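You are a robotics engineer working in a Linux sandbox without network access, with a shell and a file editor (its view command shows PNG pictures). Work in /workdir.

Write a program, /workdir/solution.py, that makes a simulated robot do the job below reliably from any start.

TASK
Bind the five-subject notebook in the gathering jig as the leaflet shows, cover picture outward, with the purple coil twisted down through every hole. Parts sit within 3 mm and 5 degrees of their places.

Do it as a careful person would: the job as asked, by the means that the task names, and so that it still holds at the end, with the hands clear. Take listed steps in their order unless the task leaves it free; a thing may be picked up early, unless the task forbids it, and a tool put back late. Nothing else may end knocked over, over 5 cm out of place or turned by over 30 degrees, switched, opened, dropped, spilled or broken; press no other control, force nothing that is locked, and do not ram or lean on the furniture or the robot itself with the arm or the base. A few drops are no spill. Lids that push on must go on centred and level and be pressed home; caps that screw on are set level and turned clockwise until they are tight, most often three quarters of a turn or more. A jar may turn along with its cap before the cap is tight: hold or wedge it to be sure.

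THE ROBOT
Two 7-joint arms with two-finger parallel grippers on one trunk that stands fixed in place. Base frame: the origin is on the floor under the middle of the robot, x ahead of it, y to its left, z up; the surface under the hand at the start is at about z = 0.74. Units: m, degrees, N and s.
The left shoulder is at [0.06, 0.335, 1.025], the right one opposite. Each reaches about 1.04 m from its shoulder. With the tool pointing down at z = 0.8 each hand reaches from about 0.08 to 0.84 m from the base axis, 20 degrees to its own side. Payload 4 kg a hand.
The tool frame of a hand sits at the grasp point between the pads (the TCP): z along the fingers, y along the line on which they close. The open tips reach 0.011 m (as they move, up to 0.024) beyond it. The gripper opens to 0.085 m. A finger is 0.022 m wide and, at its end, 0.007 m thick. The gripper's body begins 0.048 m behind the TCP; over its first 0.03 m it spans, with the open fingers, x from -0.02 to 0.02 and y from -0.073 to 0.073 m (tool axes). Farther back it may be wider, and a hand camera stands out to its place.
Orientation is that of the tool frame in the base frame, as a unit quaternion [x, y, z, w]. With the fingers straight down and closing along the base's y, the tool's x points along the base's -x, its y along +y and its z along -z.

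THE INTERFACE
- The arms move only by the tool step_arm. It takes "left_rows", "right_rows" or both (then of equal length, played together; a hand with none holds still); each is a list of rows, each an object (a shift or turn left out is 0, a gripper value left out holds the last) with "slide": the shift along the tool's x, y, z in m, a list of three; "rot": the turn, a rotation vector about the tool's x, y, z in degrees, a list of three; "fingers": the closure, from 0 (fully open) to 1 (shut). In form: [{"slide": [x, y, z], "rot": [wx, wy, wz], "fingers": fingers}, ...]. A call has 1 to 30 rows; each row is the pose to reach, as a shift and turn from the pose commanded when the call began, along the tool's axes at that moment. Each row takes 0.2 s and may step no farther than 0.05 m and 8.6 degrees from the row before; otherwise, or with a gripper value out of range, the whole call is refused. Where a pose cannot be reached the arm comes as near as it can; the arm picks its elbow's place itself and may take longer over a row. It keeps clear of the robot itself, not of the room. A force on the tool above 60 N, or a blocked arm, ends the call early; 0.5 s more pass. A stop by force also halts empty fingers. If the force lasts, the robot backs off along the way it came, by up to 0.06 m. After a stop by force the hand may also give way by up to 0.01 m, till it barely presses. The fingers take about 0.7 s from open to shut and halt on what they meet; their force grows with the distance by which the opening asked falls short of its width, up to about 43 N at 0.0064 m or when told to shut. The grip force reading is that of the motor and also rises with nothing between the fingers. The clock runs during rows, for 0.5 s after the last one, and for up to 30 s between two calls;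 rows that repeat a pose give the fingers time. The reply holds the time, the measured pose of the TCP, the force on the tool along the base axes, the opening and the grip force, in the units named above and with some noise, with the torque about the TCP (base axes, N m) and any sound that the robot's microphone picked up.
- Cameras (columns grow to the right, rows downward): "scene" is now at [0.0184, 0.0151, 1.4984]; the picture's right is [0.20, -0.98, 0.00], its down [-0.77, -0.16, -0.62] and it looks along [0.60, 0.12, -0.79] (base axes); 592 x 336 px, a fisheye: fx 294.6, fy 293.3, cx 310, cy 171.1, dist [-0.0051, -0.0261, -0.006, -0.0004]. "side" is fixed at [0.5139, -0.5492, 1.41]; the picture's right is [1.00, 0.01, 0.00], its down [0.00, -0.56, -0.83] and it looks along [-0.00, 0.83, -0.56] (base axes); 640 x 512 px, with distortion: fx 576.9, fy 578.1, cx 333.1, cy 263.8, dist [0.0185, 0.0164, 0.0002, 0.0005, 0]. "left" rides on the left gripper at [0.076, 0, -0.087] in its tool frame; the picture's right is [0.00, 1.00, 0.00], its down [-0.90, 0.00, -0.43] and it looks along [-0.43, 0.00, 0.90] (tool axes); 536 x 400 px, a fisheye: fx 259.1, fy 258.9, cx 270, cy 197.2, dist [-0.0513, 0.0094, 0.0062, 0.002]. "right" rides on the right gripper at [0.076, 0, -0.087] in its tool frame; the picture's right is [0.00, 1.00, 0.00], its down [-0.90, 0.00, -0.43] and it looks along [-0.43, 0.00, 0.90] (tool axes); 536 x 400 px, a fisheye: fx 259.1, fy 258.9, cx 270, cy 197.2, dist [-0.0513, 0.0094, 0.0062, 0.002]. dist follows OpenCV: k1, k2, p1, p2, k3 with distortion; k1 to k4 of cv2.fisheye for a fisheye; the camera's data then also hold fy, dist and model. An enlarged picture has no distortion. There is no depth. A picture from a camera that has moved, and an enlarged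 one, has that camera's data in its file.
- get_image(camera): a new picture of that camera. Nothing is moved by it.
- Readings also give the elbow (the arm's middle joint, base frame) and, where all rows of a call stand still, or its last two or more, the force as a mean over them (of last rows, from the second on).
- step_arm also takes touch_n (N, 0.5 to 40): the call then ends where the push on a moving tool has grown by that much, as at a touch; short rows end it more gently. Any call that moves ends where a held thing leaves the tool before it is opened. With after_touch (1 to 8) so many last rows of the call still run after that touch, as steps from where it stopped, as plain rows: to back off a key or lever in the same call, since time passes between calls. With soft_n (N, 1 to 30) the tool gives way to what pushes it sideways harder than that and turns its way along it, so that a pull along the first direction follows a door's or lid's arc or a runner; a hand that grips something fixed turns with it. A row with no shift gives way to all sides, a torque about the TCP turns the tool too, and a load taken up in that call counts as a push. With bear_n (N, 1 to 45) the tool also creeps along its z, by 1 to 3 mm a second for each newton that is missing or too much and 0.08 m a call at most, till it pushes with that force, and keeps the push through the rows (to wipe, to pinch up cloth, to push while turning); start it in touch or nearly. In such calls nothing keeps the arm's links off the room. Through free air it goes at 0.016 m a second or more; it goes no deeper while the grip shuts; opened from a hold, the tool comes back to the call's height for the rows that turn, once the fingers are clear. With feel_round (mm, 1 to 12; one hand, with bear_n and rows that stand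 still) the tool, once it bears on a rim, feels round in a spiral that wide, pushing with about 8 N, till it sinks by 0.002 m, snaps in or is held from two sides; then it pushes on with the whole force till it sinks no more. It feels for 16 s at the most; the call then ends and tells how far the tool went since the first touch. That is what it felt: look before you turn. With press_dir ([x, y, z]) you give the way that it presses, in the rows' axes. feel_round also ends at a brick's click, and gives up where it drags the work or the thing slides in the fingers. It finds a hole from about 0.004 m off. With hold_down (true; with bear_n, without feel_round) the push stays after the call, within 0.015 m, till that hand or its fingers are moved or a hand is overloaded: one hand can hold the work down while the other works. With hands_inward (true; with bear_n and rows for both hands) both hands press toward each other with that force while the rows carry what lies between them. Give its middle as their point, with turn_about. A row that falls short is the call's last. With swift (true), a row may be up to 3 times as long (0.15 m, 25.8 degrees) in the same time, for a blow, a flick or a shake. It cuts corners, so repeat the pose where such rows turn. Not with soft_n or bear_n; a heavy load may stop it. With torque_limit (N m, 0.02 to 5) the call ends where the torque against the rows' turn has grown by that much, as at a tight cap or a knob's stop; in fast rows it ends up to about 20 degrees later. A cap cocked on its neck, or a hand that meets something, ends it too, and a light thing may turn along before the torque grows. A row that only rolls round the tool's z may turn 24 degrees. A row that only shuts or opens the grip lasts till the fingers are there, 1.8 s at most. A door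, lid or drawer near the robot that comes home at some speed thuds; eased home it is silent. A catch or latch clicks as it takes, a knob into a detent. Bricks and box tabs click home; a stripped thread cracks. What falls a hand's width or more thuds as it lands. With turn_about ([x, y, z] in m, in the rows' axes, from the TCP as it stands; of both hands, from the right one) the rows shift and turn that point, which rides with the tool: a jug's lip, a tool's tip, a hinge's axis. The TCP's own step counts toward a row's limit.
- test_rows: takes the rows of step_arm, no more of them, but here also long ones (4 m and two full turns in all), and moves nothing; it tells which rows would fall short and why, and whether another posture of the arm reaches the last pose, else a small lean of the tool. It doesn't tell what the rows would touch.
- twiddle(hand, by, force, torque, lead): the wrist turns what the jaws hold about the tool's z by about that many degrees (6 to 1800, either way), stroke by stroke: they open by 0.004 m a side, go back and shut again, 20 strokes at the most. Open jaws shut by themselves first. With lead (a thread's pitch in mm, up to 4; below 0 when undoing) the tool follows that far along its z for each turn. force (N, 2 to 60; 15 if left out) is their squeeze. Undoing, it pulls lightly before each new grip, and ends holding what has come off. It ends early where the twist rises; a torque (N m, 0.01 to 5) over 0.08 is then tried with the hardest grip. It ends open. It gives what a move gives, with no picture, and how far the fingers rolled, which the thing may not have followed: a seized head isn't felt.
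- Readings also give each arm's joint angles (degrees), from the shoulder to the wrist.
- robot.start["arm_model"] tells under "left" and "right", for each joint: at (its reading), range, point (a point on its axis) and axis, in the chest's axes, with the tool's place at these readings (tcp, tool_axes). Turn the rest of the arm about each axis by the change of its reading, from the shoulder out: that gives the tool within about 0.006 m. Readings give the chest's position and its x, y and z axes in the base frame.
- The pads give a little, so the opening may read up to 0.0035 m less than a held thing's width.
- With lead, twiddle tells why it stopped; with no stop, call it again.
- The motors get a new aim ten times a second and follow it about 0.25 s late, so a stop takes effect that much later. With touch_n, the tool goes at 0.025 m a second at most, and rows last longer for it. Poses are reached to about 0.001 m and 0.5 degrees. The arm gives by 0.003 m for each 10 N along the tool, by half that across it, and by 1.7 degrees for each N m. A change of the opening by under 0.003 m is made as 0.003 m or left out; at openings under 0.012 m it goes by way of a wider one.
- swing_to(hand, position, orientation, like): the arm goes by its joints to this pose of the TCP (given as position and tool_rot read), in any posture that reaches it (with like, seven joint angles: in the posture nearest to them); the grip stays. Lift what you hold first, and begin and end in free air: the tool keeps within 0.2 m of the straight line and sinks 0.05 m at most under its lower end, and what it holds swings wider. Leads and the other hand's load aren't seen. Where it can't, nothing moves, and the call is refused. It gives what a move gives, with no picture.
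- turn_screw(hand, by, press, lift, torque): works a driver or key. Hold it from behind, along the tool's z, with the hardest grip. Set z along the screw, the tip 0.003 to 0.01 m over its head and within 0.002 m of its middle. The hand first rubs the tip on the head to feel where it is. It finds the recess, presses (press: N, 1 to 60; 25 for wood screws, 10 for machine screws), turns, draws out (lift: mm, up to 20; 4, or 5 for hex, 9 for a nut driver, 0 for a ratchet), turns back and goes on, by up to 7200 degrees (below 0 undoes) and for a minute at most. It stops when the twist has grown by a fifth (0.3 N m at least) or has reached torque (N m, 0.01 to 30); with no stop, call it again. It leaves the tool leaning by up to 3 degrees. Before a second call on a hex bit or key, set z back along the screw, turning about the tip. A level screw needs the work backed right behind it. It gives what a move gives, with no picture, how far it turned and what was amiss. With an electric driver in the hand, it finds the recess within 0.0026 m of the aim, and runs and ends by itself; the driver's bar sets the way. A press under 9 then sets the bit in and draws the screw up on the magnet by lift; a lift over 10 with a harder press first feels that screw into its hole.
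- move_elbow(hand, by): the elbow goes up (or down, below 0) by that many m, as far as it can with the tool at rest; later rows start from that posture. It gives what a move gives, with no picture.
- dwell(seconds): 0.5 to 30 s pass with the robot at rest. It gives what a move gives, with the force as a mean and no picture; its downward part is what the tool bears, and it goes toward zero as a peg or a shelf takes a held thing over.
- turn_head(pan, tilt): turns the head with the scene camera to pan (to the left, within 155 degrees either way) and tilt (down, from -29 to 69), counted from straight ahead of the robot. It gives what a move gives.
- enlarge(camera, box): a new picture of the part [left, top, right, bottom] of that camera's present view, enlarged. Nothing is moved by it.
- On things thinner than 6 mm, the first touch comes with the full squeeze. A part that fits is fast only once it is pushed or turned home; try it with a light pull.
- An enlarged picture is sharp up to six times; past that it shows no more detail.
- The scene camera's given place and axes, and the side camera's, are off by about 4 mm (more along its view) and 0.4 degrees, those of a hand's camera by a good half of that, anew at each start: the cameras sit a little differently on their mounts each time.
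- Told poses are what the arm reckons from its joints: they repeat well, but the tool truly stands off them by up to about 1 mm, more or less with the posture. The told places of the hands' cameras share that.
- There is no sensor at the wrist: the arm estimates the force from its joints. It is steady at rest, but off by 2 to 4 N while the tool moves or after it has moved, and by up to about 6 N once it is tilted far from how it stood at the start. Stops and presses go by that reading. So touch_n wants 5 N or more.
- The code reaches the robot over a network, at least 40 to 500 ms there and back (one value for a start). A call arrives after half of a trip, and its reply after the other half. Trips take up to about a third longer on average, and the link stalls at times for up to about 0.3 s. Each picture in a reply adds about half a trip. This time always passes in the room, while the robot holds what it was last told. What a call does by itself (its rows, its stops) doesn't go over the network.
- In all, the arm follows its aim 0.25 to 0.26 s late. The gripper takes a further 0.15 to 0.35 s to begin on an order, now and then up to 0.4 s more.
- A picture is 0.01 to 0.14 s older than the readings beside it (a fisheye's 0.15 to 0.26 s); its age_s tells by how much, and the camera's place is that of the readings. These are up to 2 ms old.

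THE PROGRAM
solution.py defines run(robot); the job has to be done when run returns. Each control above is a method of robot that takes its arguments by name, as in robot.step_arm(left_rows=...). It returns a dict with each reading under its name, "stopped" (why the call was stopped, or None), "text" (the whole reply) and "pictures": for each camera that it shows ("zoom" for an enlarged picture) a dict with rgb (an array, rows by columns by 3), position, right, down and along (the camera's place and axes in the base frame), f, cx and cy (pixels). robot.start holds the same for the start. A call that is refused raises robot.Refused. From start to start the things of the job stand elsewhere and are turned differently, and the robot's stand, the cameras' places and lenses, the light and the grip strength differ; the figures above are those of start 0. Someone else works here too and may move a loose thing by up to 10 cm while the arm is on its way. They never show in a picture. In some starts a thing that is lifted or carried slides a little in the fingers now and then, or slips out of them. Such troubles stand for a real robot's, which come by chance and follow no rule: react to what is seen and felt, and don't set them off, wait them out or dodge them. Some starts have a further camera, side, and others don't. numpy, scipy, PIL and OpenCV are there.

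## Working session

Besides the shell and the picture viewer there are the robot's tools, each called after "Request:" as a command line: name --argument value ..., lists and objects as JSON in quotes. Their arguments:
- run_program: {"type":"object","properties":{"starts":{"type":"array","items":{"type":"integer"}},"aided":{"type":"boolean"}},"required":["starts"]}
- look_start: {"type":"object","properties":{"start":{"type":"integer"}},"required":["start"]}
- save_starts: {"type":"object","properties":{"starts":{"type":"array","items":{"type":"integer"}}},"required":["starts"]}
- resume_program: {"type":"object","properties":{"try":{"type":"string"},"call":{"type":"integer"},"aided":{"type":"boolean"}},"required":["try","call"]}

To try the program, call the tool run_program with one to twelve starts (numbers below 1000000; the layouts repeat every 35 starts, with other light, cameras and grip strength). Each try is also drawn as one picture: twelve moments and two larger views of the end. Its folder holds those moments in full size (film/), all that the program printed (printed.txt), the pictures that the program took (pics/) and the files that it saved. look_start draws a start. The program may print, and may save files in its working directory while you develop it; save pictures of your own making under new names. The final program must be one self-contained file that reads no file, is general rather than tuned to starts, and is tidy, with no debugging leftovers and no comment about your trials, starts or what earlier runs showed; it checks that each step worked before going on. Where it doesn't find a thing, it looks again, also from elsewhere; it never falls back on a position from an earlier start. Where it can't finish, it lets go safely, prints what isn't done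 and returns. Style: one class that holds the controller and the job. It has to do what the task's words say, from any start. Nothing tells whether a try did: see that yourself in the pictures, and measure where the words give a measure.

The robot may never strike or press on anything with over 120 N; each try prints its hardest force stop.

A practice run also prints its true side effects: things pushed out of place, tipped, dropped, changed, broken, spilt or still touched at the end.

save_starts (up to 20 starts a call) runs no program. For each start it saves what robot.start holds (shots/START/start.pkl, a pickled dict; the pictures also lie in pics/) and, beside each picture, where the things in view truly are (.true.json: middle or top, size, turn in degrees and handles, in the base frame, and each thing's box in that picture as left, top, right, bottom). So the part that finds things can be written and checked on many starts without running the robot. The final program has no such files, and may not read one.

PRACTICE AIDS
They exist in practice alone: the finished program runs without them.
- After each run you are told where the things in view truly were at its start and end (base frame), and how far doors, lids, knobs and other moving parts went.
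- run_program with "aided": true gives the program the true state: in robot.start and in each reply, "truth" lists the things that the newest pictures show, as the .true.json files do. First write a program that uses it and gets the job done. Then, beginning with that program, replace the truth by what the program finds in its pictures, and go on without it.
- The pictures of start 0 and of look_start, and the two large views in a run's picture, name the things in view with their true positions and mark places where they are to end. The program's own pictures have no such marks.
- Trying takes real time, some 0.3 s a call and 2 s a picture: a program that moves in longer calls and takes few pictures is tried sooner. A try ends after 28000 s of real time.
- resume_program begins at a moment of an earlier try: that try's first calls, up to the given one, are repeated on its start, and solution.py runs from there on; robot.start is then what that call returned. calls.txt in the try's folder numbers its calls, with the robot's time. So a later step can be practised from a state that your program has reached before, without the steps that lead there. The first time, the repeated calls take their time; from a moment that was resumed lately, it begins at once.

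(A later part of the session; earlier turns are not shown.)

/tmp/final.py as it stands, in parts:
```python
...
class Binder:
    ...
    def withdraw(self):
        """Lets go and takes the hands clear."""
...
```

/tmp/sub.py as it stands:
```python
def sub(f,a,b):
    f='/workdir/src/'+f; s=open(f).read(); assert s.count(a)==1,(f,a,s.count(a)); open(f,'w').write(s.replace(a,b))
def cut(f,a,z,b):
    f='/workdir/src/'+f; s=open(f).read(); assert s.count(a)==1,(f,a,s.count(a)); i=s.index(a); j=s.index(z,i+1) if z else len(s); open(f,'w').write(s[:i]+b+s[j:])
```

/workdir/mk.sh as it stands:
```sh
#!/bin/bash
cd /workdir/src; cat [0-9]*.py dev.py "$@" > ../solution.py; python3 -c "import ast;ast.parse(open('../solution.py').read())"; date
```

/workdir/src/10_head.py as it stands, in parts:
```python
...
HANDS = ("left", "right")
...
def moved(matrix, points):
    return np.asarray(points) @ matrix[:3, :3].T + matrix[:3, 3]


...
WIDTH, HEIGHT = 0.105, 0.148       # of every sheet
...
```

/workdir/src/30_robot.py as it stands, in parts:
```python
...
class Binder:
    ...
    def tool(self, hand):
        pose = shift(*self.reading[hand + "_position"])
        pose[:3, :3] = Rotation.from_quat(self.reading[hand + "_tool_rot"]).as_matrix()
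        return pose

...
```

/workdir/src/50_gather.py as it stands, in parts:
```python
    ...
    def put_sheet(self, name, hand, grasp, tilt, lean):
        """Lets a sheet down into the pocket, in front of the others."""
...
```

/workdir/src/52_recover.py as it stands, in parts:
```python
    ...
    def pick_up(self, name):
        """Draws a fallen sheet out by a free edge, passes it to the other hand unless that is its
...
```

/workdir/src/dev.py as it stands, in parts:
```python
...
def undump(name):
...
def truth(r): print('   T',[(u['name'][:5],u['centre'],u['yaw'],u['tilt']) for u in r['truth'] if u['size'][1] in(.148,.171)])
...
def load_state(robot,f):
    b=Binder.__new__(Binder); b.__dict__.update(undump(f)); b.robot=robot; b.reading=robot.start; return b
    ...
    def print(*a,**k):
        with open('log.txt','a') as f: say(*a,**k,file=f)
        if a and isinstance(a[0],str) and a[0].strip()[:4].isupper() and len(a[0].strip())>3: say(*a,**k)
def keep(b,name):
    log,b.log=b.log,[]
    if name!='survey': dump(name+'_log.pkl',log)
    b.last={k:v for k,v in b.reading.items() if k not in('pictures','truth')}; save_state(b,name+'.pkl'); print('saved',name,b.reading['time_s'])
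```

```bash
cd /workdir && sed -n 305,322p runs/051_start95/calls.txt; for s in 223 225 228; do echo $s; grep -n "SETBACK" runs/048_start$s/log.txt; done; grep -n -E " (31[3-6]\.[0-9]) s" runs/048_start223/calls.txt; grep -n -E " (19[5-7]\.[0-9]) s" runs/048_start225/calls.txt;  grep -n -E " (82[3-6]\.[0-9]) s" runs/048_start228/calls.txt; cat src/30_robot.py
```

```text
305 740.1 s swing_to
306 741.8 s step_arm
307 742.2 s enlarge
308 752.6 s swing_to
309 753.7 s step_arm
310 754.1 s enlarge
311 762.7 s swing_to
312 763.8 s step_arm
313 764.2 s enlarge
314 776.5 s swing_to
315 777.7 s step_arm
316 778.1 s enlarge
317 788.1 s swing_to
318 788.5 s enlarge
319 791.5 s get_image
320 793.7 s step_arm
321 795.3 s step_arm
322 795.7 s enlarge
223
86:SETBACK the fallen green sheet has no free edge within reach 314.9
122:SETBACK the fallen blue sheet has no free edge within reach 396.8
225
36:SETBACK the fallen back board sheet has no free edge within reach 196.6
90:SETBACK the blue sheet has fallen and was not found 393.5
228
50:SETBACK the fallen green sheet has no free edge within reach 225.2
231:SETBACK the fallen cover sheet has no free edge within reach 825.0
137:137 314.9 s swing_to
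138:138 315.0 s enlarge
139:139 316.0 s get_image
71:71 196.6 s swing_to
72:72 196.7 s enlarge
73:73 197.8 s get_image
339:339 825.0 s swing_to
340:340 825.0 s enlarge


# ---------------------------------------------------------------- the robot

OPENING, WRIST, ARM_REACH = 0.085, 0.3095, 0.735
HAND_CAMERA = frame((0.076, 0, -0.087), (0, 1, 0), (-0.431, 0, 0.902))
MOUNT_GIVE = np.r_[[0.003] * 3, np.radians([0.3] * 3)]
MEETING = np.array([0.5, 0, 1.1])  # where a sheet is passed from hand to hand
PARKED = np.radians([0, -22, 0, 129, 0, 73, -90])
SHOT_GIVE = np.r_[[0.0003] * 3, np.radians([0.06] * 3)]


def hand_balls(opening):
    """Centres (tool axes) and radii of balls that cover a hand; the first four are the pads'."""
    w = 1000 * opening
    pairs = [(0, w / 2 + 5, 12, 12), (0, w / 2 + 6, -6, 12), (0, w / 2 + 18, -24 - 0.1 * w, 19),
             (0, 46 + 0.22 * w, -48 - 0.12 * w, 13), (0, 52 + 0.12 * w, -64 - 0.25 * w, 14),
             (0, 18, -66, 24), (0, 20, -88, 25), (58, 22, -151, 29)]
    singles = [(-42, 0, -102, 27), (80, 0, -99, 21), (52, 0, -116, 14), (0, 0, -118, 43),
               (0, 0, -160, 44), (0, 0, -205, 45), (0, 0, -255, 46)]
    mirrored = [(x, side * y, z, r) for x, y, z, r in pairs for side in (1, -1)]
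    return np.array(mirrored + singles) / 1000


def balls_at(pose, balls):
    return np.c_[moved(pose, balls[:, :3]), balls[:, 3]]


def sheet_balls(grasp):
    """Balls (tool axes) that cover a sheet in that grasp."""
    return balls_at(inv(grasp), np.array([(0, y * WIDTH / 4, z * HEIGHT / 6, 0.036)
                                          for y in (-1, 1) for z in (1, 3, 5)]))


def hand_screen(pose, opening):
    """The fingers and the palm, as a body that hides things from the hand's own camera."""
    half = opening / 2
    parts = [box(-0.037, 0.037, -0.04, 0.04, -0.1, -0.052)]
    for side in (1, -1):
        parts += [box(-0.012, 0.012, side * half, side * (half + 0.008), -0.014, TIP),
                  box(-0.014, 0.014, side * half, side * (half + 0.019), -0.02, 0.008),
                  box(-0.02, 0.02, side * half * 0.6, side * (half + 0.04), -0.07, -0.014)]
    return {"pose": pose, "solids": [planes_of(part) for part in parts]}


def block(place, x0, x1, y0, y1, z0, z1):
    """A box to keep clear of: the way into its axes, and its half sizes."""
    low, high = np.array([x0, y0, z0]), np.array([x1, y1, z1])
    return inv(place @ shift(*(low + high) / 2)), (high - low) / 2


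def room_left(balls, blocks, others=()):
    """The least distance of some balls from blocks and from other balls."""
    least = np.inf
    if len(blocks):
        into, half = map(np.array, zip(*blocks))
        local = np.einsum("bij,nj->nbi", into[:, :3, :3], balls[:, :3]) + into[:, :3, 3]
        outside = np.linalg.norm((np.abs(local) - half).clip(0), axis=2)
        least = (outside - balls[:, 3:]).min()
    if len(others):
        spans = np.linalg.norm(balls[:, None, :3] - others[:, :3], axis=2)
        least = min(least, (spans - balls[:, 3:] - others[:, 3]).min())
    return least


def coil_grasp(height, azimuth, tilt, camera_side=1):
    """The tool pose with the middle of the pads on an upright axis at that height, the hand
    standing off toward that azimuth and tilted that far; the camera is above or below it."""
    return (shift(z=height) @ turn(z=azimuth) @ turn(y=180 + tilt) @ turn(z=90 - 90 * camera_side)
            @ shift(z=-0.005))


class Binder:
    """The controller of the two arms and their cameras, and the job that it does with them.
    A step that cannot be made to work raises a RuntimeError that tells why."""

    def __init__(self, robot):
        self.robot = robot
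        self.reading = robot.start
        self.arms = {hand: self.arm_model(hand) for hand in HANDS}
        self.aim = {hand: self.tool(hand) for hand in HANDS}
        self.lens = dict(robot.start["pictures"])
        self.mount = {camera: np.eye(4) for camera in HANDS + ("scene",)}
        self.jig = None            # as the arm that is named sees it
        self.jigs = {}
        self.racks = {}
        self.waiting = {}          # the rack and the slot of each sheet that is still to take
        self.colours = {}
        self.drawn = dict.fromkeys(HANDS, 0)         # how far each rack has been drawn nearer
        self.gathered = []
        self.lost = None           # where a sheet last left the fingers
        self.fallen = None         # the pose of that sheet
        self.loads = {}            # balls that cover what a hand swings along, in its tool axes
        self.coil = None           # its pose while it stands on the peg
        self.stood = None          # the same, once it has been taken
        self.spine = None          # the bound coil's axis for the left arm
        self.seen = None           # the same for the right arm and its camera
        self.phase = 0             # how far the coil's tip has gone round
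        self.lean = np.eye(4)      # how the coil stands off its track
        self.azimuth = 0           # the side from which the left hand holds it
        self.stroke = (0, 0)       # the azimuths between which that hand may turn it
        self.drifts = {}           # how far each part of a stroke is wont to pull the coil off
        self.steadying = False     # whether the right hand holds it while the left one goes back

    # ------------------------------------------------------------ kinematics

    def arm_model(self, hand):
        """The joints of an arm and its tool in the base frame, as they stand at the start."""
        model = self.reading["arm_model"][hand]
        chest = shift(*self.reading["chest position"])
        axes = np.array(model["axis"])
        return {"zero": np.radians(model["at"]), "range": np.radians(model["range"]),
                "points": moved(chest, model["point"]),
                "axes": axes / np.linalg.norm(axes, axis=1, keepdims=True),
                "tool": chest @ frame(model["tcp"], model["tool_axes"][0], model["tool_axes"][2])}

    def tool(self, hand):
        pose = shift(*self.reading[hand + "_position"])
        pose[:3, :3] = Rotation.from_quat(self.reading[hand + "_tool_rot"]).as_matrix()
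        return pose

    def joints(self, hand):
        return np.radians(self.reading[hand + "_joint angles"])

    def opening(self, hand):
        return self.reading[hand + "_gripper_width"]

    def chain(self, hand, joints):
        """The tool's pose and the joints' points and axes in a posture."""
        arm = self.arms[hand]
        spin, offset, points, axes = np.eye(3), np.zeros(3), [], []
        for point, axis, angle in zip(arm["points"], arm["axes"], joints - arm["zero"]):
            points.append(spin @ point + offset)
            axes.append(spin @ axis)
            spin = spin @ cv2.Rodrigues(axis * angle)[0]
            offset = points[-1] - spin @ point
        pose = shift(*offset)
        pose[:3, :3] = spin
        return pose @ arm["tool"], np.array(points), np.array(axes)

    def solve(self, hand, joints, goal, rounds=2):
        """The posture in which the arm gets to a near pose: it moves its joints the least."""
        for _ in range(rounds):
            pose, points, axes = self.chain(hand, joints)
            error = np.r_[goal[:3, 3] - pose[:3, 3], untwist(goal @ inv(pose))[3:]]
            rates = np.c_[np.cross(axes, pose[:3, 3] - points), axes]
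            joints = joints + rates @ np.linalg.solve(rates.T @ rates + 1e-4 * np.eye(6), error)
        return joints

    def postures(self, hand, goal):
        """Postures with the elbow up that reach a pose, the elbow swung in or out."""
        arm = self.arms[hand]
        wrist = moved(goal, (0, 0, -WRIST)) - arm["points"][1]
        heading = np.arctan2(wrist[1], wrist[0]) * np.sign(arm["axes"][0, 2])
        found = []
        for swivel in (0, 25, -25, 50, -50):
            joints = np.radians([0, 35, swivel, 65, 0, 70, 0]) + heading * np.eye(7)[0]
            across = (inv(self.chain(hand, joints)[0]) @ goal)[:3, 0]
            joints[6] = np.arctan2(across[1], across[0]) * (arm["axes"][6] @ arm["tool"][:3, 2])
            for pose in between(self.chain(hand, joints)[0], [goal], 0.06, 15):
                joints = self.solve(hand, joints, pose)
            joints = (self.solve(hand, joints, goal, 4) + np.pi) % (2 * np.pi) - np.pi
            if apart(self.chain(hand, joints)[0], goal)[0] < 0.001:
                found.append(joints)
        return found

    def balls(self, hand, joints, opening):
        """Balls that cover an arm in a posture: those of its hand, then wrist, elbow and links."""
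        pose, points, _ = self.chain(hand, joints)
        balls = balls_at(pose, np.r_[hand_balls(opening), self.loads.get(hand, np.zeros((0, 4)))])
        forearm = np.c_[np.linspace(points[5], points[3], 6), [0.055] + [0.05] * 4 + [0.062]]
        upper_arm = np.c_[np.linspace(points[3], points[1], 7)[1:5], [0.055] * 4]
        return np.r_[balls, forearm, upper_arm]

    def play(self, hand, joints, goals):
        """The postures through which rows would take an arm, as far as it can follow them."""
        low, high = self.arms[hand]["range"].T
        postures = []
        for pose in between(self.chain(hand, joints)[0], goals, 0.03, 10):
            joints = self.solve(hand, joints, pose)
            if (joints < low + 0.04).any() or (joints > high - 0.04).any() or joints[3] < 0.25:
                return None
            postures.append(joints)
        return postures

    # ------------------------------------------------------------ keeping clear

    def obstacles(self):
        """The blocks that stand for each thing in the room."""
        jig, pocket = self.jig, self.jig @ POCKET
        found = {"table": [block(np.eye(4), -1, 2, -2, 2, 0, TABLE)],
                 "trunk": [block(np.eye(4), -0.2, 0.14, -0.16, 0.16, 0, 1.6)],
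                 "wall": [block(jig, -2, 2, 0.345, 1, -1, 2)],
                 "leaflet": [block(jig @ shift(0.18) @ turn(y=22), 0, 0.3, -0.45, 0.35, 0, 0.3)],
                 "other work": [block(jig, -0.16, 0.3, -1, -0.33, 0, 0.025),
                                block(jig, -0.2, 0.3, -1, -0.58, 0, 0.08)],
                 "jig": [block(jig, -0.055, 0.055, -0.087, 0.087, 0, 0.025),
                         block(pocket, -0.024, 0, -0.057, 0.031, 0, FRONT_WALL),
                         block(pocket, 0, 0.006, -0.057, 0.031, 0, 0.104)],
                 "stack": [block(pocket, -STACK, 0, -WIDTH / 2, WIDTH / 2, 0, HEIGHT)],
                 "racks": [block(rack, -0.125, 0.125, -0.06, 0.06, 0, 0.012)
                           for rack in self.racks.values()]}
        for side, rack in self.racks.items():
            found["racks"] += [block(rack @ place, *bounds) for place, bounds in walls(side)]
        if self.fallen is not None:
            found["fallen"] = [block(self.fallen, -0.003, 0, -WIDTH / 2, WIDTH / 2, 0, HEIGHT)]
        for name, (side, slot) in self.waiting.items():
            found[name] = [block(self.racks[side] @ slot_place(slot),
                                 -0.003, 0, -WIDTH / 2, WIDTH / 2, 0, HEIGHT)]
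        if self.coil is not None:
            found["coil"] = [block(self.coil, -0.016, 0.016, -0.016, 0.016, 0, COIL_LENGTH + 0.002)]
        return found

    def room(self, hand, postures, opening, skip=(), alone=False):
        """How near an arm comes in these postures to things and to the other arm, which counts as
        parked if it is to work alone. Things named in skip are what the fingers work on; only the
        rest of the arm must keep off them."""
        other = HANDS[hand == "left"]
        others = self.balls(other, PARKED if alone else self.joints(other), self.opening(other))
        far, near = [], []
        for name, blocks in self.obstacles().items():
            (near if name in skip else far).extend(blocks)
        least = np.inf
        for joints in postures:
            balls = self.balls(hand, joints, opening)
            least = min(least, room_left(balls, far, others), room_left(balls[6:], near))
        return least

    def plan(self, hand, goals, opening, skip=(), margin=0.005, reach=ARM_REACH - 0.006):
        """A posture from which an arm can go through these poses with room to spare, or None."""
        wrists = [moved(goal, (0, 0, -WRIST)) - self.arms[hand]["points"][1] for goal in goals]
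        if np.linalg.norm(wrists, axis=1).max() > reach:
            return None
        for joints in self.postures(hand, goals[0]):
            postures = abs(joints[4]) < 1.4 and self.play(hand, joints, goals)
            if postures and self.room(hand, postures, opening, skip, alone=True) > margin:
                return joints
        return None

    # ------------------------------------------------------------ moving

    def follow(self, hand, poses, opening=None, **options):
        """Plays poses as rows and tells whether they all ran."""
        while poses:
            start, rows = self.aim[hand], []
            for pose in poses[:30]:
                gap = untwist(inv(start) @ pose)
                if rows and np.linalg.norm(gap[3:]) > 2.9:
                    break
                rows.append({"slide": gap[:3].tolist(), "rot": np.degrees(gap[3:]).tolist()})
                if opening is not None:
                    rows[-1]["fingers"] = float(np.clip(1 - opening / OPENING, 0, 1))
            self.reading = self.robot.step_arm(**{hand + "_rows": rows}, **options)
            self.aim[hand], poses = poses[len(rows) - 1], poses[len(rows):]
            distance, angle = apart(self.aim[hand], self.tool(hand))
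            if self.reading["stopped"] or distance > 0.008 or angle > 4:
                self.aim[hand] = self.tool(hand)
                return False
        return True

    def move(self, hand, *goals, step=0.03, opening=None, **options):
        """Goes straight from goal to goal and comes to rest."""
        poses = between(self.aim[hand], goals, step, min(7, 250 * step))
        return self.follow(hand, poses + poses[-1:], opening, **options)

    def grip(self, hand, opening):
        self.follow(hand, [self.aim[hand]], opening)

    def swing(self, hand, joints, splits=2):
        """Goes to a posture by the joints, in parts if need be, and tells whether it got there."""
        goal = self.chain(hand, joints)[0]
        try:
            self.reading = self.robot.swing_to(
                hand=hand, position=goal[:3, 3].tolist(), like=np.degrees(joints).tolist(),
                orientation=Rotation.from_matrix(goal[:3, :3]).as_quat().tolist())
        except self.robot.Refused:
            print('REFUSED swing',hand,np.degrees(self.joints(hand)).round(),np.degrees(joints).round()) #dev
            return splits > 0 and all(self.swing(hand, stop, splits - 1)
                                      for stop in ((self.joints(hand) + joints) / 2, joints))
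        self.aim[hand] = self.tool(hand) if self.reading["stopped"] else goal
        return not self.reading["stopped"]

    def travel(self, hand, joints):
        """Swings an arm to a posture, by a detour where things stand between."""
        start, opening = self.joints(hand), self.opening(hand)
        up, aside = np.radians(-15) * np.eye(7)[1], np.radians(20) * np.eye(7)[0]
        middle = (start + joints) / 2
        folded = np.r_[PARKED[:6], middle[6]]
        routes = [[], [middle + up], [start + up, joints + up], [middle + up + aside],
                  [middle + up - aside], [folded], [start + up, folded, joints + up]]
        strays = middle + 2 * up + np.random.default_rng(0).normal(0, 0.35, (60, 1, 7))
        strays = np.clip(strays, *(self.arms[hand]["range"] + (0.3, -0.1)).T)
        ends = self.room(hand, [start, joints], opening)
        most = min(0.7 * ends, ends - 0.003)
        for wanted, route in [*itertools.product((0.025, 0.01), routes),
                              *itertools.product((0.01,), strays)]:
            stops = [start, *route, joints]
            way = np.concatenate([np.linspace(a, b, 20) for a, b in zip(stops, stops[1:])])
            if self.room(hand, way, opening) >= min(wanted, most):
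                if not all(self.swing(hand, stop) for stop in stops[1:]):
                    raise RuntimeError("the %s arm was stopped on its way" % hand)
                return
        raise RuntimeError("the %s arm has no free way" % hand)

    def park(self, hand):
        if np.abs(self.joints(hand) - PARKED).max() > 0.2:
            self.travel(hand, PARKED)

    # ------------------------------------------------------------ looking

    def shot(self, camera, picture):
        """A picture with its tones, the pose of its camera and what of the robot hides things."""
        eye = frame(picture["position"], picture["right"], picture["along"]) @ self.mount[camera]
        arms = [self.balls(hand, self.joints(hand), self.opening(hand))
                for hand in HANDS if hand != camera]
        screens = [hand_screen(self.tool(hand), self.opening(hand))
                   for hand in HANDS if hand == camera]
        return dict(picture, camera=camera, eye=eye, tones=tones(picture["rgb"]), give=SHOT_GIVE,
                    arms=np.concatenate(arms), screens=screens)

    def look(self, camera):
        self.lens[camera] = self.robot.get_image(camera=camera)["pictures"][camera]
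        return self.shot(camera, self.lens[camera])

    def zoom(self, camera, points):
        """An enlarged picture that just holds these points."""
        lens = self.lens[camera]
        if camera in HANDS:
            eye = self.tool(camera) @ HAND_CAMERA
        else:
            eye = frame(lens["position"], lens["right"], lens["along"])
        where = pixels(lens, moved(inv(eye @ self.mount[camera]), points))
        size = np.array(lens["rgb"].shape[1::-1])
        half = np.clip(np.ptp(where, axis=0).max() / 2 + 5, size[0] / 13, size[1] / 2)
        middle = np.clip((where.min(0) + where.max(0)) / 2, half, size - half)
        reply = self.robot.enlarge(camera=camera,
                                   box=[int(v) for v in np.r_[middle - half, middle + half]])
        return self.shot(camera, reply["pictures"]["zoom"])

    def look_from(self, hand, views, margin=0.02):
        """Takes an open hand to the first of these poses in its reach, and gives its number."""
        for number, view in enumerate(views):
            joints = self.plan(hand, [view], OPENING, margin=margin)
            if joints is not None:
                self.travel(hand, joints)
                self.grip(hand, OPENING)
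                return number
        raise RuntimeError("the %s camera has no place to look from" % hand)

    @staticmethod
    def viewpoint(target, distance, heading, dip, roll=0):
        """The tool pose whose camera looks at target from that far, toward that heading and that
        many degrees off straight down; with no roll the fingers lie beyond the target."""
        eye = shift(*target) @ turn(z=heading) @ turn(y=180 - dip) @ turn(z=90 + roll)
        return eye @ shift(z=-distance) @ inv(HAND_CAMERA)
```

```bash
cd /workdir && cat > src/z8.py <<'EOF'

import glob
def run(robot):
    t=robot.start['time_s']; case=None
    for f,name in (('051_start95/end','cover'),('048_start223/bad1','green'),('048_start225/bad0','back board'),('048_start228/bad6','cover')):
        s=undump('/workdir/runs/%s.pkl'%f)
        if abs(s['last']['time_s']-t)<5: case=f,name
    f,name=case; b=load_state(robot,'/workdir/runs/%s.pkl'%f); b.reading=dict(b.last); b.reading.update({k:v for k,v in robot.start.items() if k!='pictures'})
    b.aim={h:b.tool(h) for h in HANDS}; b.loads={}
    if not hasattr(b,'drawn'): b.drawn=dict.fromkeys(HANDS,0)
    b.lost=moved(b.fallen,(0,0,HEIGHT/2)); b.fallen=None
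    try:
        for _ in range(4):
            plan=b.pick_up(name)
            if plan: break
        else: raise RuntimeError('four times')
        b.put_sheet(name,*plan); print('DONE',name,b.reading['time_s'])
    except (RuntimeError,robot.Refused) as e:
        print('SETBACK',e,b.reading['time_s']); b.truth()
    keep(b,'end'); b.withdraw()
EOF
./mk.sh z8.py
```

```text
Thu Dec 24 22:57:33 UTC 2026
```

Request:
resume_program --try "051_start95" --call 319 --aided true

```text
start 95: the program ran to its end; ended at 977 s after 53 calls; force stops 0; side effects: none; picture: runs/056_start95/film.png
truly, at the start (base frame, m): back board middle [0.598, -0.079, 0.829], turned -105.0 degrees; punched section middle [0.802, 0.336, 0.829], turned -95.0 degrees; punched section middle [0.717, -0.111, 0.829], turned -105.0 degrees; punched section middle [0.678, 0.346, 0.829], turned -95.0 degrees; punched section middle [0.538, -0.063, 0.829], turned -105.0 degrees; punched section middle [0.657, -0.095, 0.829], turned -105.0 degrees; front cover middle [0.741, 0.341, 0.829], turned -95.0 degrees; short binding coil middle [0.603, 0.352, 0.837], turned -95.0 degrees; sample board middle [0.563, -0.228, 0.755], turned -90.0 degrees; collating rack middle [0.618, -0.084, 0.77], turned -105.0 degrees; sample board middle [0.563, -0.31, 0.755], turned -90.0 degrees; drying rack middle [0.641, -0.31, 0.747], turned -90.0 degrees; sample board middle [0.563, -0.392, 0.755], turned -91.0 degrees; sample board middle [0.719, -0.228, 0.755], turned -91.0 degrees
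truly, at the end (base frame, m): back board middle [0.67, 0.14, 0.843], turned -90.0 degrees; punched section middle [0.668, 0.141, 0.843], turned -90.0 degrees; punched section middle [0.665, 0.142, 0.844], turned -90.0 degrees; punched section middle [0.663, 0.139, 0.844], turned -90.0 degrees; punched section middle [0.661, 0.143, 0.845], turned -90.0 degrees; punched section middle [0.658, 0.139, 0.845], turned -90.0 degrees; front cover middle [0.637, 0.162, 0.812], turned 117.0 degrees; short binding coil middle [0.569, 0.356, 0.837], turned -94.0 degrees; sample board middle [0.563, -0.31, 0.755], turned -90.0 degrees; sample board middle [0.563, -0.392, 0.755], turned -91.0 degrees
SETBACK the cover sheet has fallen and was not found 966.4
```

```bash
cd /workdir && cat runs/056_start95/log.txt; ls runs/056_start95
```

```text
 marks [0.04 0.04 0.03 0.04] [-0.81  0.82  0.79 -0.79]
 fallen [0.644 0.167 0.833] 77 0.5
   [n067 t855]
   T b(-1.1 1.1 -0.5|0 80) p(-3.0 2.1 -0.8|0 80) p(-6.2 3.1 -0.4|0 80) p(-8.1 0.1 -0.7|0 80) p(-10.3 4.1 -0.1|0 80) p(-13.2 0.1 -0.6|0 80) f(-28.2 23.1 -36.7|207 78)
 marks [0.03 0.07 0.03 0.07] [-0.94  0.94  0.94 -0.94]
 fallen [0.9   0.296 0.812] 119 0.73
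   [n068 t855]
   T b(-1.1 1.1 -0.5|0 80) p(-3.0 2.1 -0.8|0 80) p(-6.2 3.1 -0.4|0 80) p(-8.1 0.1 -0.7|0 80) p(-10.3 4.1 -0.1|0 80) p(-13.2 0.1 -0.6|0 80) f(-28.2 23.1 -36.7|207 78)
 marks [0.01 0.   0.01 0.  ] [ 0.08 -0.07 -0.08  0.07]
 fallen [0.871 0.298 0.808] 61 0.21
   [n069 t907]
   T b(-1.1 1.1 -0.5|0 80) p(-3.0 2.1 -0.8|0 80) p(-6.2 3.1 -0.4|0 80) p(-8.1 0.1 -0.7|0 80) p(-10.3 4.1 -0.1|0 80) p(-13.2 0.1 -0.6|0 80) f(-28.2 23.1 -36.7|207 78)
 marks [0.12 0.11 0.11 0.1 ] [ 0.97 -0.96 -0.97  0.96]
 fallen [0.922 0.241 0.791] 141 0.4
   [n070 t907]
   T b(-1.1 1.1 -0.5|0 80) p(-3.0 2.1 -0.8|0 80) p(-6.2 3.1 -0.4|0 80) p(-8.1 0.1 -0.7|0 80) p(-10.3 4.1 -0.1|0 80) p(-13.2 0.1 -0.6|0 80) f(-28.2 23.1 -36.7|207 78)
 marks [0.04 0.02 0.04 0.02] [-0.81  0.83  0.79 -0.8 ]
 fallen [0.639 0.168 0.837] 83 0.63
   [n071 t966]
   T b(-1.1 1.1 -0.5|0 80) p(-3.0 2.1 -0.8|0 80) p(-6.2 3.1 -0.4|0 80) p(-8.1 0.1 -0.7|0 80) p(-10.3 4.1 -0.1|0 80) p(-13.2 0.1 -0.6|0 80) f(-28.2 23.1 -36.7|207 78)
 marks [0.02 0.02 0.02 0.02] [ 0.91 -0.92 -0.91  0.92]
 fallen [0.663 0.512 0.821] 115 0.08
   [n072 t966]
   T b(-1.1 1.1 -0.5|0 80) p(-3.0 2.1 -0.8|0 80) p(-6.2 3.1 -0.4|0 80) p(-8.1 0.1 -0.7|0 80) p(-10.3 4.1 -0.1|0 80) p(-13.2 0.1 -0.6|0 80) f(-28.2 23.1 -36.7|207 78)
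SETBACK the cover sheet has fallen and was not found 966.4
   T b(-1.1 1.1 -0.5|0 80) p(-3.0 2.1 -0.8|0 80) p(-6.2 3.1 -0.4|0 80) p(-8.1 0.1 -0.7|0 80) p(-10.3 4.1 -0.1|0 80) p(-13.2 0.1 -0.6|0 80) f(-28.2 23.1 -36.7|207 78)
saved end 966.4
calls.txt
end.pkl
end_log.pkl
film
film.png
log.txt
n067.jpg
n068.jpg
n069.jpg
n070.jpg
n071.jpg
n072.jpg
pics
printed.txt
solution.py
```

View /workdir/runs/056_start95/film.png

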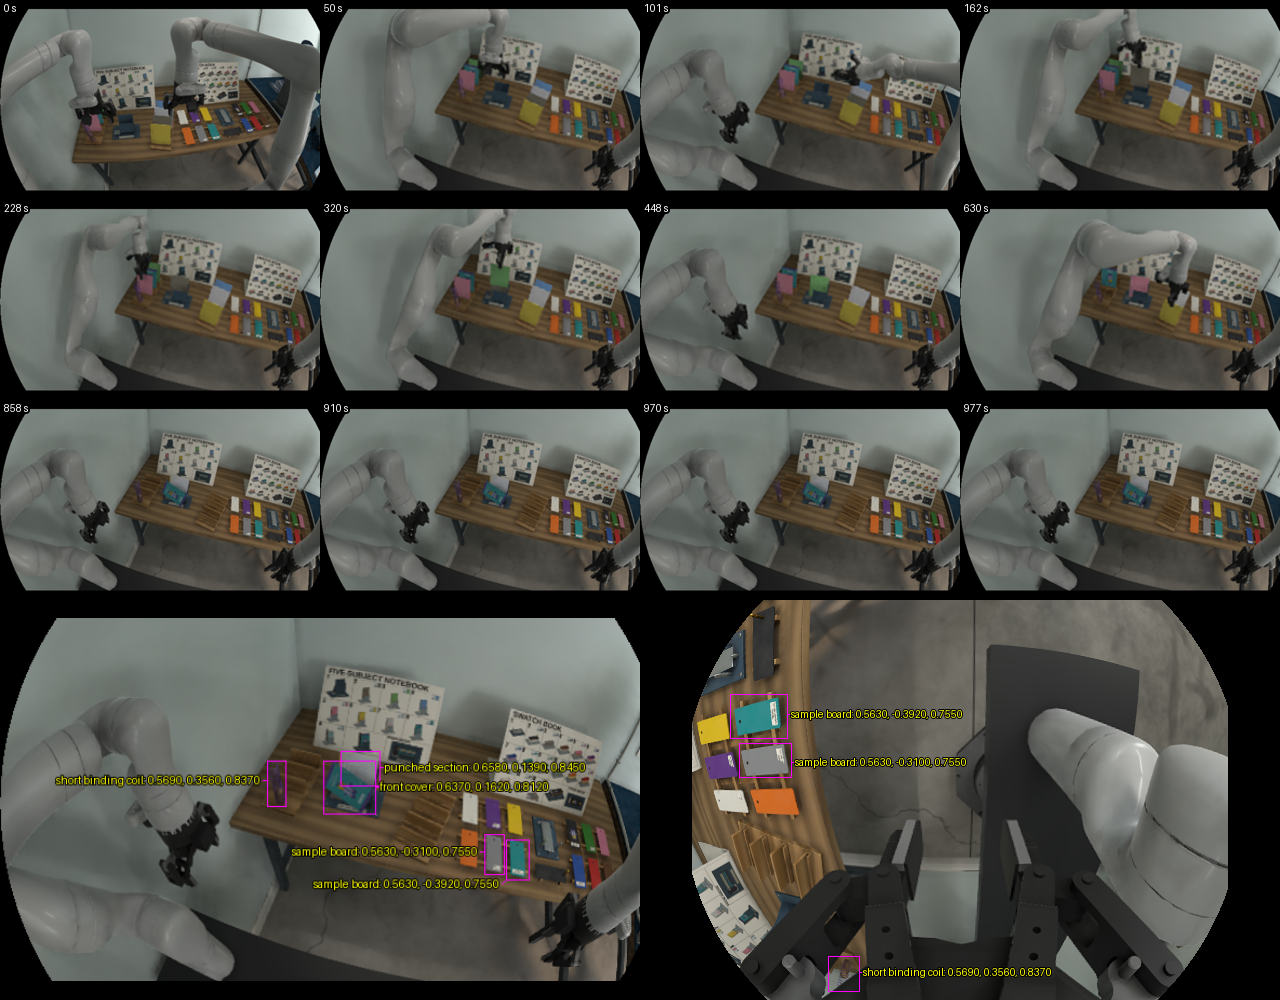

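```bash
cd /workdir && python3 - <<'EOF'
exec(open('/tmp/sub.py').read())
s=open('/workdir/src/z8.py').read()
s=s.replace("b.lost=moved(b.fallen,(0,0,HEIGHT/2)); b.fallen=None","""b.lost=moved(b.fallen,(0,0,HEIGHT/2)); b.fallen=None
    T=[u for u in robot.get_image(camera='scene').get('truth',[]) if u['size'][1] in(.148,.171) and u['tilt'] not in (80,92) and u['name'][0]==('f' if name=='cover' else 'b' if name=='back board' else 'p')]
    print('TRUTH',[(u['centre'],u['yaw'],u['tilt']) for u in T],b.lost)
    if T: b.lost=np.array(T[0]['centre'])+(.01,.02,0)""")
open('/workdir/src/z8.py','w').write(s)
EOF
./mk.sh z8.py
```

```text
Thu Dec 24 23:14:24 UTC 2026
```

Request:
resume_program --try "051_start95" --call 319 --aided true

```text
start 95: the program ran to its end; ended at 1246 s after 146 calls; force stops 0; side effects: none; picture: runs/057_start95/film.png
truly, at the start (base frame, m): back board middle [0.598, -0.079, 0.829], turned -105.0 degrees; punched section middle [0.802, 0.336, 0.829], turned -95.0 degrees; punched section middle [0.717, -0.111, 0.829], turned -105.0 degrees; punched section middle [0.678, 0.346, 0.829], turned -95.0 degrees; punched section middle [0.538, -0.063, 0.829], turned -105.0 degrees; punched section middle [0.657, -0.095, 0.829], turned -105.0 degrees; front cover middle [0.741, 0.341, 0.829], turned -95.0 degrees; short binding coil middle [0.603, 0.352, 0.837], turned -95.0 degrees; sample board middle [0.563, -0.228, 0.755], turned -90.0 degrees; collating rack middle [0.618, -0.084, 0.77], turned -105.0 degrees; sample board middle [0.563, -0.31, 0.755], turned -90.0 degrees; drying rack middle [0.641, -0.31, 0.747], turned -90.0 degrees; sample board middle [0.563, -0.392, 0.755], turned -91.0 degrees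; sample board middle [0.719, -0.228, 0.755], turned -91.0 degrees
truly, at the end (base frame, m): back board middle [0.67, 0.14, 0.843], turned -90.0 degrees; punched section middle [0.668, 0.141, 0.843], turned -90.0 degrees; punched section middle [0.666, 0.142, 0.844], turned -90.0 degrees; punched section middle [0.663, 0.139, 0.844], turned -90.0 degrees; punched section middle [0.661, 0.142, 0.845], turned -90.0 degrees; punched section middle [0.659, 0.139, 0.845], turned -90.0 degrees; front cover middle [0.656, 0.143, 0.845], turned -90.0 degrees; short binding coil middle [0.569, 0.356, 0.837], turned -94.0 degrees; sample board middle [0.563, -0.31, 0.755], turned -90.0 degrees; sample board middle [0.563, -0.392, 0.755], turned -91.0 degrees
TRUTH [([0.637, 0.162, 0.812], 117.0, 78)] [0.7121 0.3297 0.8057]
LOST again
DONE cover 1231.3
```

```bash
cd /workdir && cat runs/057_start95/log.txt | cut -c1-220
```

```text
TRUTH [([0.637, 0.162, 0.812], 117.0, 78)] [0.7121 0.3297 0.8057]
 marks [0.27 0.04 0.27 0.04] [ 1.78 -1.78 -1.79  1.8 ]
 fallen [0.645 0.164 0.804] 73 0.45
   [n067 t839]
   T b(-1.1 1.1 -0.5|0 80) p(-3.0 2.1 -0.8|0 80) p(-6.2 3.1 -0.4|0 80) p(-8.1 0.1 -0.7|0 80) p(-10.3 4.1 -0.1|0 80) p(-13.2 0.1 -0.6|0 80) f(-28.2 23.1 -36.7|207 78)
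 marks [0.02 0.03 0.02 0.03] [-0.04  0.05  0.02 -0.03]
 fallen [0.673 0.137 0.858] 100 0.31
   [n068 t839]
   T b(-1.1 1.1 -0.5|0 80) p(-3.0 2.1 -0.8|0 80) p(-6.2 3.1 -0.4|0 80) p(-8.1 0.1 -0.7|0 80) p(-10.3 4.1 -0.1|0 80) p(-13.2 0.1 -0.6|0 80) f(-28.2 23.1 -36.7|207 78)
 marks [0.17 0.02 0.18 0.02] [-0.84  0.84  0.86 -0.86]
 fallen [0.644 0.152 0.799] 76 0.39
   [n069 t895]
   T b(-1.1 1.1 -0.5|0 80) p(-3.0 2.1 -0.8|0 80) p(-6.2 3.1 -0.4|0 80) p(-8.1 0.1 -0.7|0 80) p(-10.3 4.1 -0.1|0 80) p(-13.2 0.1 -0.6|0 80) f(-28.2 23.1 -36.7|207 78)
 marks [0.14 0.12 0.13 0.13] [-0.9  0.9  0.9 -0.9]
 fallen [0.902 0.244 0.814] 125 0.29
   [n070 t895]
   T b(-1.1 1.1 -0.5|0 80) p(-3.0 2.1 -0.8|0 80) p(-6.2 3.1 -0.4|0 80) p(-8.1 0.1 -0.7|0 80) p(-10.3 4.1 -0.1|0 80) p(-13.2 0.1 -0.6|0 80) f(-28.2 23.1 -36.7|207 78)
 marks [0.35 0.02 0.35 0.02] [-2.13  2.15  2.14 -2.13]
 fallen [0.645 0.164 0.806] 74 0.5
   [n071 t948]
   T b(-1.1 1.1 -0.5|0 80) p(-3.0 2.1 -0.8|0 80) p(-6.2 3.1 -0.4|0 80) p(-8.1 0.1 -0.7|0 80) p(-10.3 4.1 -0.1|0 80) p(-13.2 0.1 -0.6|0 80) f(-28.2 23.1 -36.7|207 78)
 options 518
 handover right -45 1 [[  1.  41.   2.  83. -78. 100. -75.]
 [-59.  40. -52. 115. -74.  71. 119.]]
 pinch left False [20.  0. -0.] [-0.001  0.034  0.018] [-0.05 -0.55 -0.84] [-10.  48. -14.  49. -23.  87. -81.]
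at 67.4 l 968.9 [0.6639, 0.2121, 0.9348] F [1.8, 0.7, 3.2] T [0.03, 0.3, -0.04] w 0.0205 j7 -74.3 stopped in row 4 (left hand): the force on the tool changed by as much as was asked; the commanded pose now lies on the ro
   [n072 t969]
pinched l 971.7 [0.663, 0.2119, 0.9357] F [1.3, 1.3, 3.7] T [-0.08, 0.19, 0.09] w 0.0 j7 -74.5 
lifted l 975.3 [0.662, 0.2102, 1.0169] F [1.2, 0.8, 0.5] T [-0.13, 0.28, -0.01] w 0.0 j7 -80.9 
   T b(-1.1 1.1 -0.5|0 80) p(-3.0 2.1 -0.8|0 80) p(-5.2 3.1 -0.2|0 80) p(-8.1 0.1 -0.7|0 80) p(-10.3 3.1 -0.1|0 80) p(-12.2 0.1 -0.4|0 80) f(-28.2 23.1 -36.7|207 78)
LOST again
lost l 975.3 [0.662, 0.2102, 1.0169] F [1.2, 0.8, 0.5] T [-0.13, 0.28, -0.01] w 0.0 j7 -80.9 
 marks [0.18 0.04 0.18 0.04] [-1.59  1.6   1.59 -1.58]
 fallen [0.646 0.165 0.801] 72 0.43
   [n073 t1030]
   T b(-1.1 1.1 -0.5|0 80) p(-3.0 2.1 -0.8|0 80) p(-5.2 3.1 -0.2|0 80) p(-8.1 0.1 -0.7|0 80) p(-10.3 3.1 -0.1|0 80) p(-12.2 0.1 -0.4|0 80) f(-28.2 23.1 -36.7|207 78)
 marks [0.02 0.03 0.02 0.03] [-0.02  0.01 -0.    0.01]
 fallen [0.674 0.138 0.856] 98 0.43
   [n074 t1030]
   T b(-1.1 1.1 -0.5|0 80) p(-3.0 2.1 -0.8|0 80) p(-5.2 3.1 -0.2|0 80) p(-8.1 0.1 -0.7|0 80) p(-10.3 3.1 -0.1|0 80) p(-12.2 0.1 -0.4|0 80) f(-28.2 23.1 -36.7|207 78)
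 marks [0.13 0.04 0.13 0.04] [ 1.03 -1.03 -1.03  1.04]
 fallen [0.645 0.162 0.8  ] 70 0.48
   [n075 t1092]
   T b(-1.1 1.1 -0.5|0 80) p(-3.0 2.1 -0.8|0 80) p(-5.2 3.1 -0.2|0 80) p(-8.1 0.1 -0.7|0 80) p(-10.3 3.1 -0.1|0 80) p(-12.2 0.1 -0.4|0 80) f(-28.2 23.1 -36.7|207 78)
 marks [0.03 0.05 0.03 0.05] [ 0.16 -0.17 -0.18  0.19]
 fallen [0.68  0.141 0.816] 79 0.37
   [n076 t1092]
   T b(-1.1 1.1 -0.5|0 80) p(-3.0 2.1 -0.8|0 80) p(-5.2 3.1 -0.2|0 80) p(-8.1 0.1 -0.7|0 80) p(-10.3 3.1 -0.1|0 80) p(-12.2 0.1 -0.4|0 80) f(-28.2 23.1 -36.7|207 78)
 marks [0.33 0.02 0.33 0.02] [-2.01  2.02  2.01 -2.01]
 fallen [0.642 0.164 0.81 ] 76 0.59
   [n077 t1145]
   T b(-1.1 1.1 -0.5|0 80) p(-3.0 2.1 -0.8|0 80) p(-5.2 3.1 -0.2|0 80) p(-8.1 0.1 -0.7|0 80) p(-10.3 3.1 -0.1|0 80) p(-12.2 0.1 -0.4|0 80) f(-28.2 23.1 -36.7|207 78)
 options 695
 handover right -45 1 [[  6.  43.   5.  79. -76. 102. -67.]
 [-54.  18. -41. 114. -77.  78. 113.]]
 pinch left False [10. -0.  0.] [-0.001 -0.     0.018] [-0.16 -0.3  -0.94] [ -6.  59.  -6.  23. -13. 108. -76.]
at 0.0 l 1170.2 [0.6643, 0.2228, 0.8424] F [-1.2, 0.0, 1.5] T [-0.01, -0.21, 0.21] w 0.0205 j7 -74.4 
   [n078 t1170]
pinched l 1173.0 [0.6617, 0.2234, 0.8422] F [-5.8, 1.6, 3.6] T [0.09, 0.48, -0.25] w 0.0048 j7 -74.2 
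lifted l 1180.2 [0.6785, 0.2892, 1.0] F [0.8, 0.1, 2.0] T [-0.02, 0.09, 0.04] w 0.0016 j7 -76.2 
   T b(-1.1 1.1 -0.5|0 80) p(-3.0 2.1 -0.8|0 80) p(-5.2 3.1 -0.2|0 80) p(-8.1 0.1 -0.7|0 80) p(-10.3 3.1 -0.1|0 80) p(-12.2 0.1 -0.4|0 80) f(-34.0 87.1 122.7|185 85)
 held [-3.85  0.08 -3.49 -1.67  1.93  0.36] 0.72
   [n079 t1185]
taken r 1205.0 [0.4896, -0.1071, 1.202] F [-1.8, 2.1, 1.9] T [-0.28, 0.13, -0.51] w 0.0019 j7 117.8 
giver l 1205.0 [0.5073, 0.0111, 1.1176] F [2.3, 0.3, 1.5] T [0.28, 0.22, 0.32] w 0.0019 j7 -67.3 
   [n080 t1205]
 held [-0.4   0.05  0.61 -0.49 -2.67 -0.15] 0.80
   [n081 t1220]
in 0.0 r 1226.4 [0.6709, 0.1243, 0.9471] F [1.1, 0.7, 2.5] T [-0.15, -0.06, 0.01] w 0.0016 j7 74.4 
 stack [ 0.18  4.64 -0.25  0.04 -0.16 -0.96] 0.83 [ 0.07 -0.23 -0.25]
   [n082 t1231]
   T b(-1.1 1.1 -0.5|0 80) p(-3.0 2.1 -0.8|0 80) p(-5.2 3.1 -0.2|0 80) p(-8.1 0.1 -0.7|0 80) p(-10.3 3.1 -0.1|0 80) p(-12.2 0.1 -0.4|0 80) f(-15.2 4.1 -0.9|0 80)
DONE cover 1231.3
saved end 1231.3
```

Request:
resume_program --try "048_start223" --call 139 --aided true

```text
start 223: the program ran to its end; ended at 619 s after 124 calls; force stops 0; side effects: none; picture: runs/058_start223/film.png
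truly, at the start (base frame, m): back board middle [0.564, 0.053, 0.829], turned -69.0 degrees; punched section middle [0.685, 0.463, 0.829], turned -83.0 degrees; punched section middle [0.68, 0.098, 0.829], turned -69.0 degrees; punched section middle [0.562, 0.448, 0.829], turned -83.0 degrees; punched section middle [0.506, 0.031, 0.829], turned -69.0 degrees; punched section middle [0.622, 0.076, 0.829], turned -69.0 degrees; front cover middle [0.624, 0.455, 0.829], turned -83.0 degrees; short binding coil middle [0.487, 0.439, 0.837], turned -83.0 degrees; collating rack middle [0.583, 0.45, 0.78], turned -83.0 degrees; sample board middle [0.463, -0.128, 0.755], turned -90.0 degrees; sample board middle [0.463, -0.21, 0.755], turned -90.0 degrees; collating rack middle [0.584, 0.061, 0.77], turned -69.0 degrees; drying rack middle [0.541, -0.21, 0.747], turned -90.0 degrees; sample board middle [0.619, -0.128, 0.755], turned -91.0 degrees; sample board middle [0.463, -0.292, 0.755], turned -91.0 degrees; sample board middle [0.619, -0.21, 0.755], turned -89.0 degrees
truly, at the end (base frame, m): back board middle [0.57, 0.242, 0.843], turned -90.0 degrees; punched section middle [0.677, 0.46, 0.798], turned -83.0 degrees; punched section middle [0.694, 0.04, 0.829], turned -77.0 degrees; punched section middle [0.562, 0.448, 0.829], turned -83.0 degrees; punched section middle [0.514, -0.002, 0.829], turned -77.0 degrees; punched section middle [0.634, 0.025, 0.829], turned -77.0 degrees; front cover middle [0.624, 0.455, 0.829], turned -83.0 degrees; short binding coil middle [0.487, 0.439, 0.837], turned -83.0 degrees; back cover middle [0.433, -0.42, 0.774], turned 180.0 degrees; cover rest middle [0.433, -0.42, 0.747], turned -90.0 degrees; sample board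 middle [0.463, -0.292, 0.755], turned -91.0 degrees; sample board middle [0.463, -0.21, 0.755], turned -90.0 degrees; sample board middle [0.463, -0.128, 0.755], turned -90.0 degrees; sample board middle [0.463, -0.548, 0.755], turned -90.0 degrees; drying rack middle [0.541, -0.21, 0.747], turned -90.0 degrees
TRUTH [([0.677, 0.459, 0.798], -83.0, 38), ([0.694, 0.04, 0.829], -77.0, 79), ([0.514, -0.002, 0.829], -77.0, 78), ([0.634, 0.025, 0.829], -77.0, 78)] [0.6775 0.4594 0.7978]
LOST again
LOST again
LOST again
LOST again
SETBACK four times 617.3
```

Request:
resume_program --try "048_start225" --call 73 --aided true

```text
start 225: the program ran to its end; ended at 405 s after 80 calls; force stops 0; side effects: none; picture: runs/059_start225/film.png
truly, at the start (base frame, m): back board middle [0.565, -0.031, 0.829], turned -71.0 degrees; punched section middle [0.667, 0.408, 0.829], turned -75.0 degrees; punched section middle [0.681, 0.01, 0.829], turned -71.0 degrees; punched section middle [0.547, 0.377, 0.829], turned -75.0 degrees; punched section middle [0.506, -0.052, 0.829], turned -71.0 degrees; punched section middle [0.623, -0.011, 0.829], turned -71.0 degrees; front cover middle [0.608, 0.392, 0.829], turned -75.0 degrees; short binding coil middle [0.474, 0.357, 0.837], turned -76.0 degrees; sample board middle [0.463, -0.178, 0.755], turned -90.0 degrees; sample board middle [0.463, -0.26, 0.755], turned -90.0 degrees; collating rack middle [0.585, -0.024, 0.77], turned -71.0 degrees; drying rack middle [0.541, -0.26, 0.747], turned -90.0 degrees; sample board middle [0.619, -0.178, 0.755], turned -91.0 degrees; collating rack middle [0.568, 0.382, 0.78], turned -75.0 degrees; sample board middle [0.463, -0.342, 0.755], turned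 -91.0 degrees; sample board middle [0.619, -0.26, 0.755], turned -89.0 degrees
truly, at the end (base frame, m): back board middle [0.596, -0.024, 0.812], turned -71.0 degrees; punched section middle [0.667, 0.408, 0.829], turned -75.0 degrees; punched section middle [0.719, 0.022, 0.829], turned -71.0 degrees; punched section middle [0.547, 0.377, 0.829], turned -75.0 degrees; punched section middle [0.541, -0.033, 0.829], turned -71.0 degrees; punched section middle [0.6, -0.029, 0.812], turned -71.0 degrees; front cover middle [0.608, 0.392, 0.829], turned -75.0 degrees; short binding coil middle [0.474, 0.357, 0.837], turned -76.0 degrees; sample board middle [0.463, -0.342, 0.755], turned -91.0 degrees; sample board middle [0.463, -0.26, 0.755], turned -90.0 degrees; back cover middle [0.433, -0.47, 0.774], turned 180.0 degrees; cover rest middle [0.433, -0.47, 0.747], turned -90.0 degrees; sample board middle [0.463, -0.178, 0.755], turned -90.0 degrees; drying rack middle [0.541, -0.26, 0.747], turned -90.0 degrees
TRUTH [([0.609, -0.013, 0.822], -71.0, 69)] [ 0.613  -0.0121  0.8262]
LOST again
SETBACK the back board sheet has fallen and was not found 402.0
```

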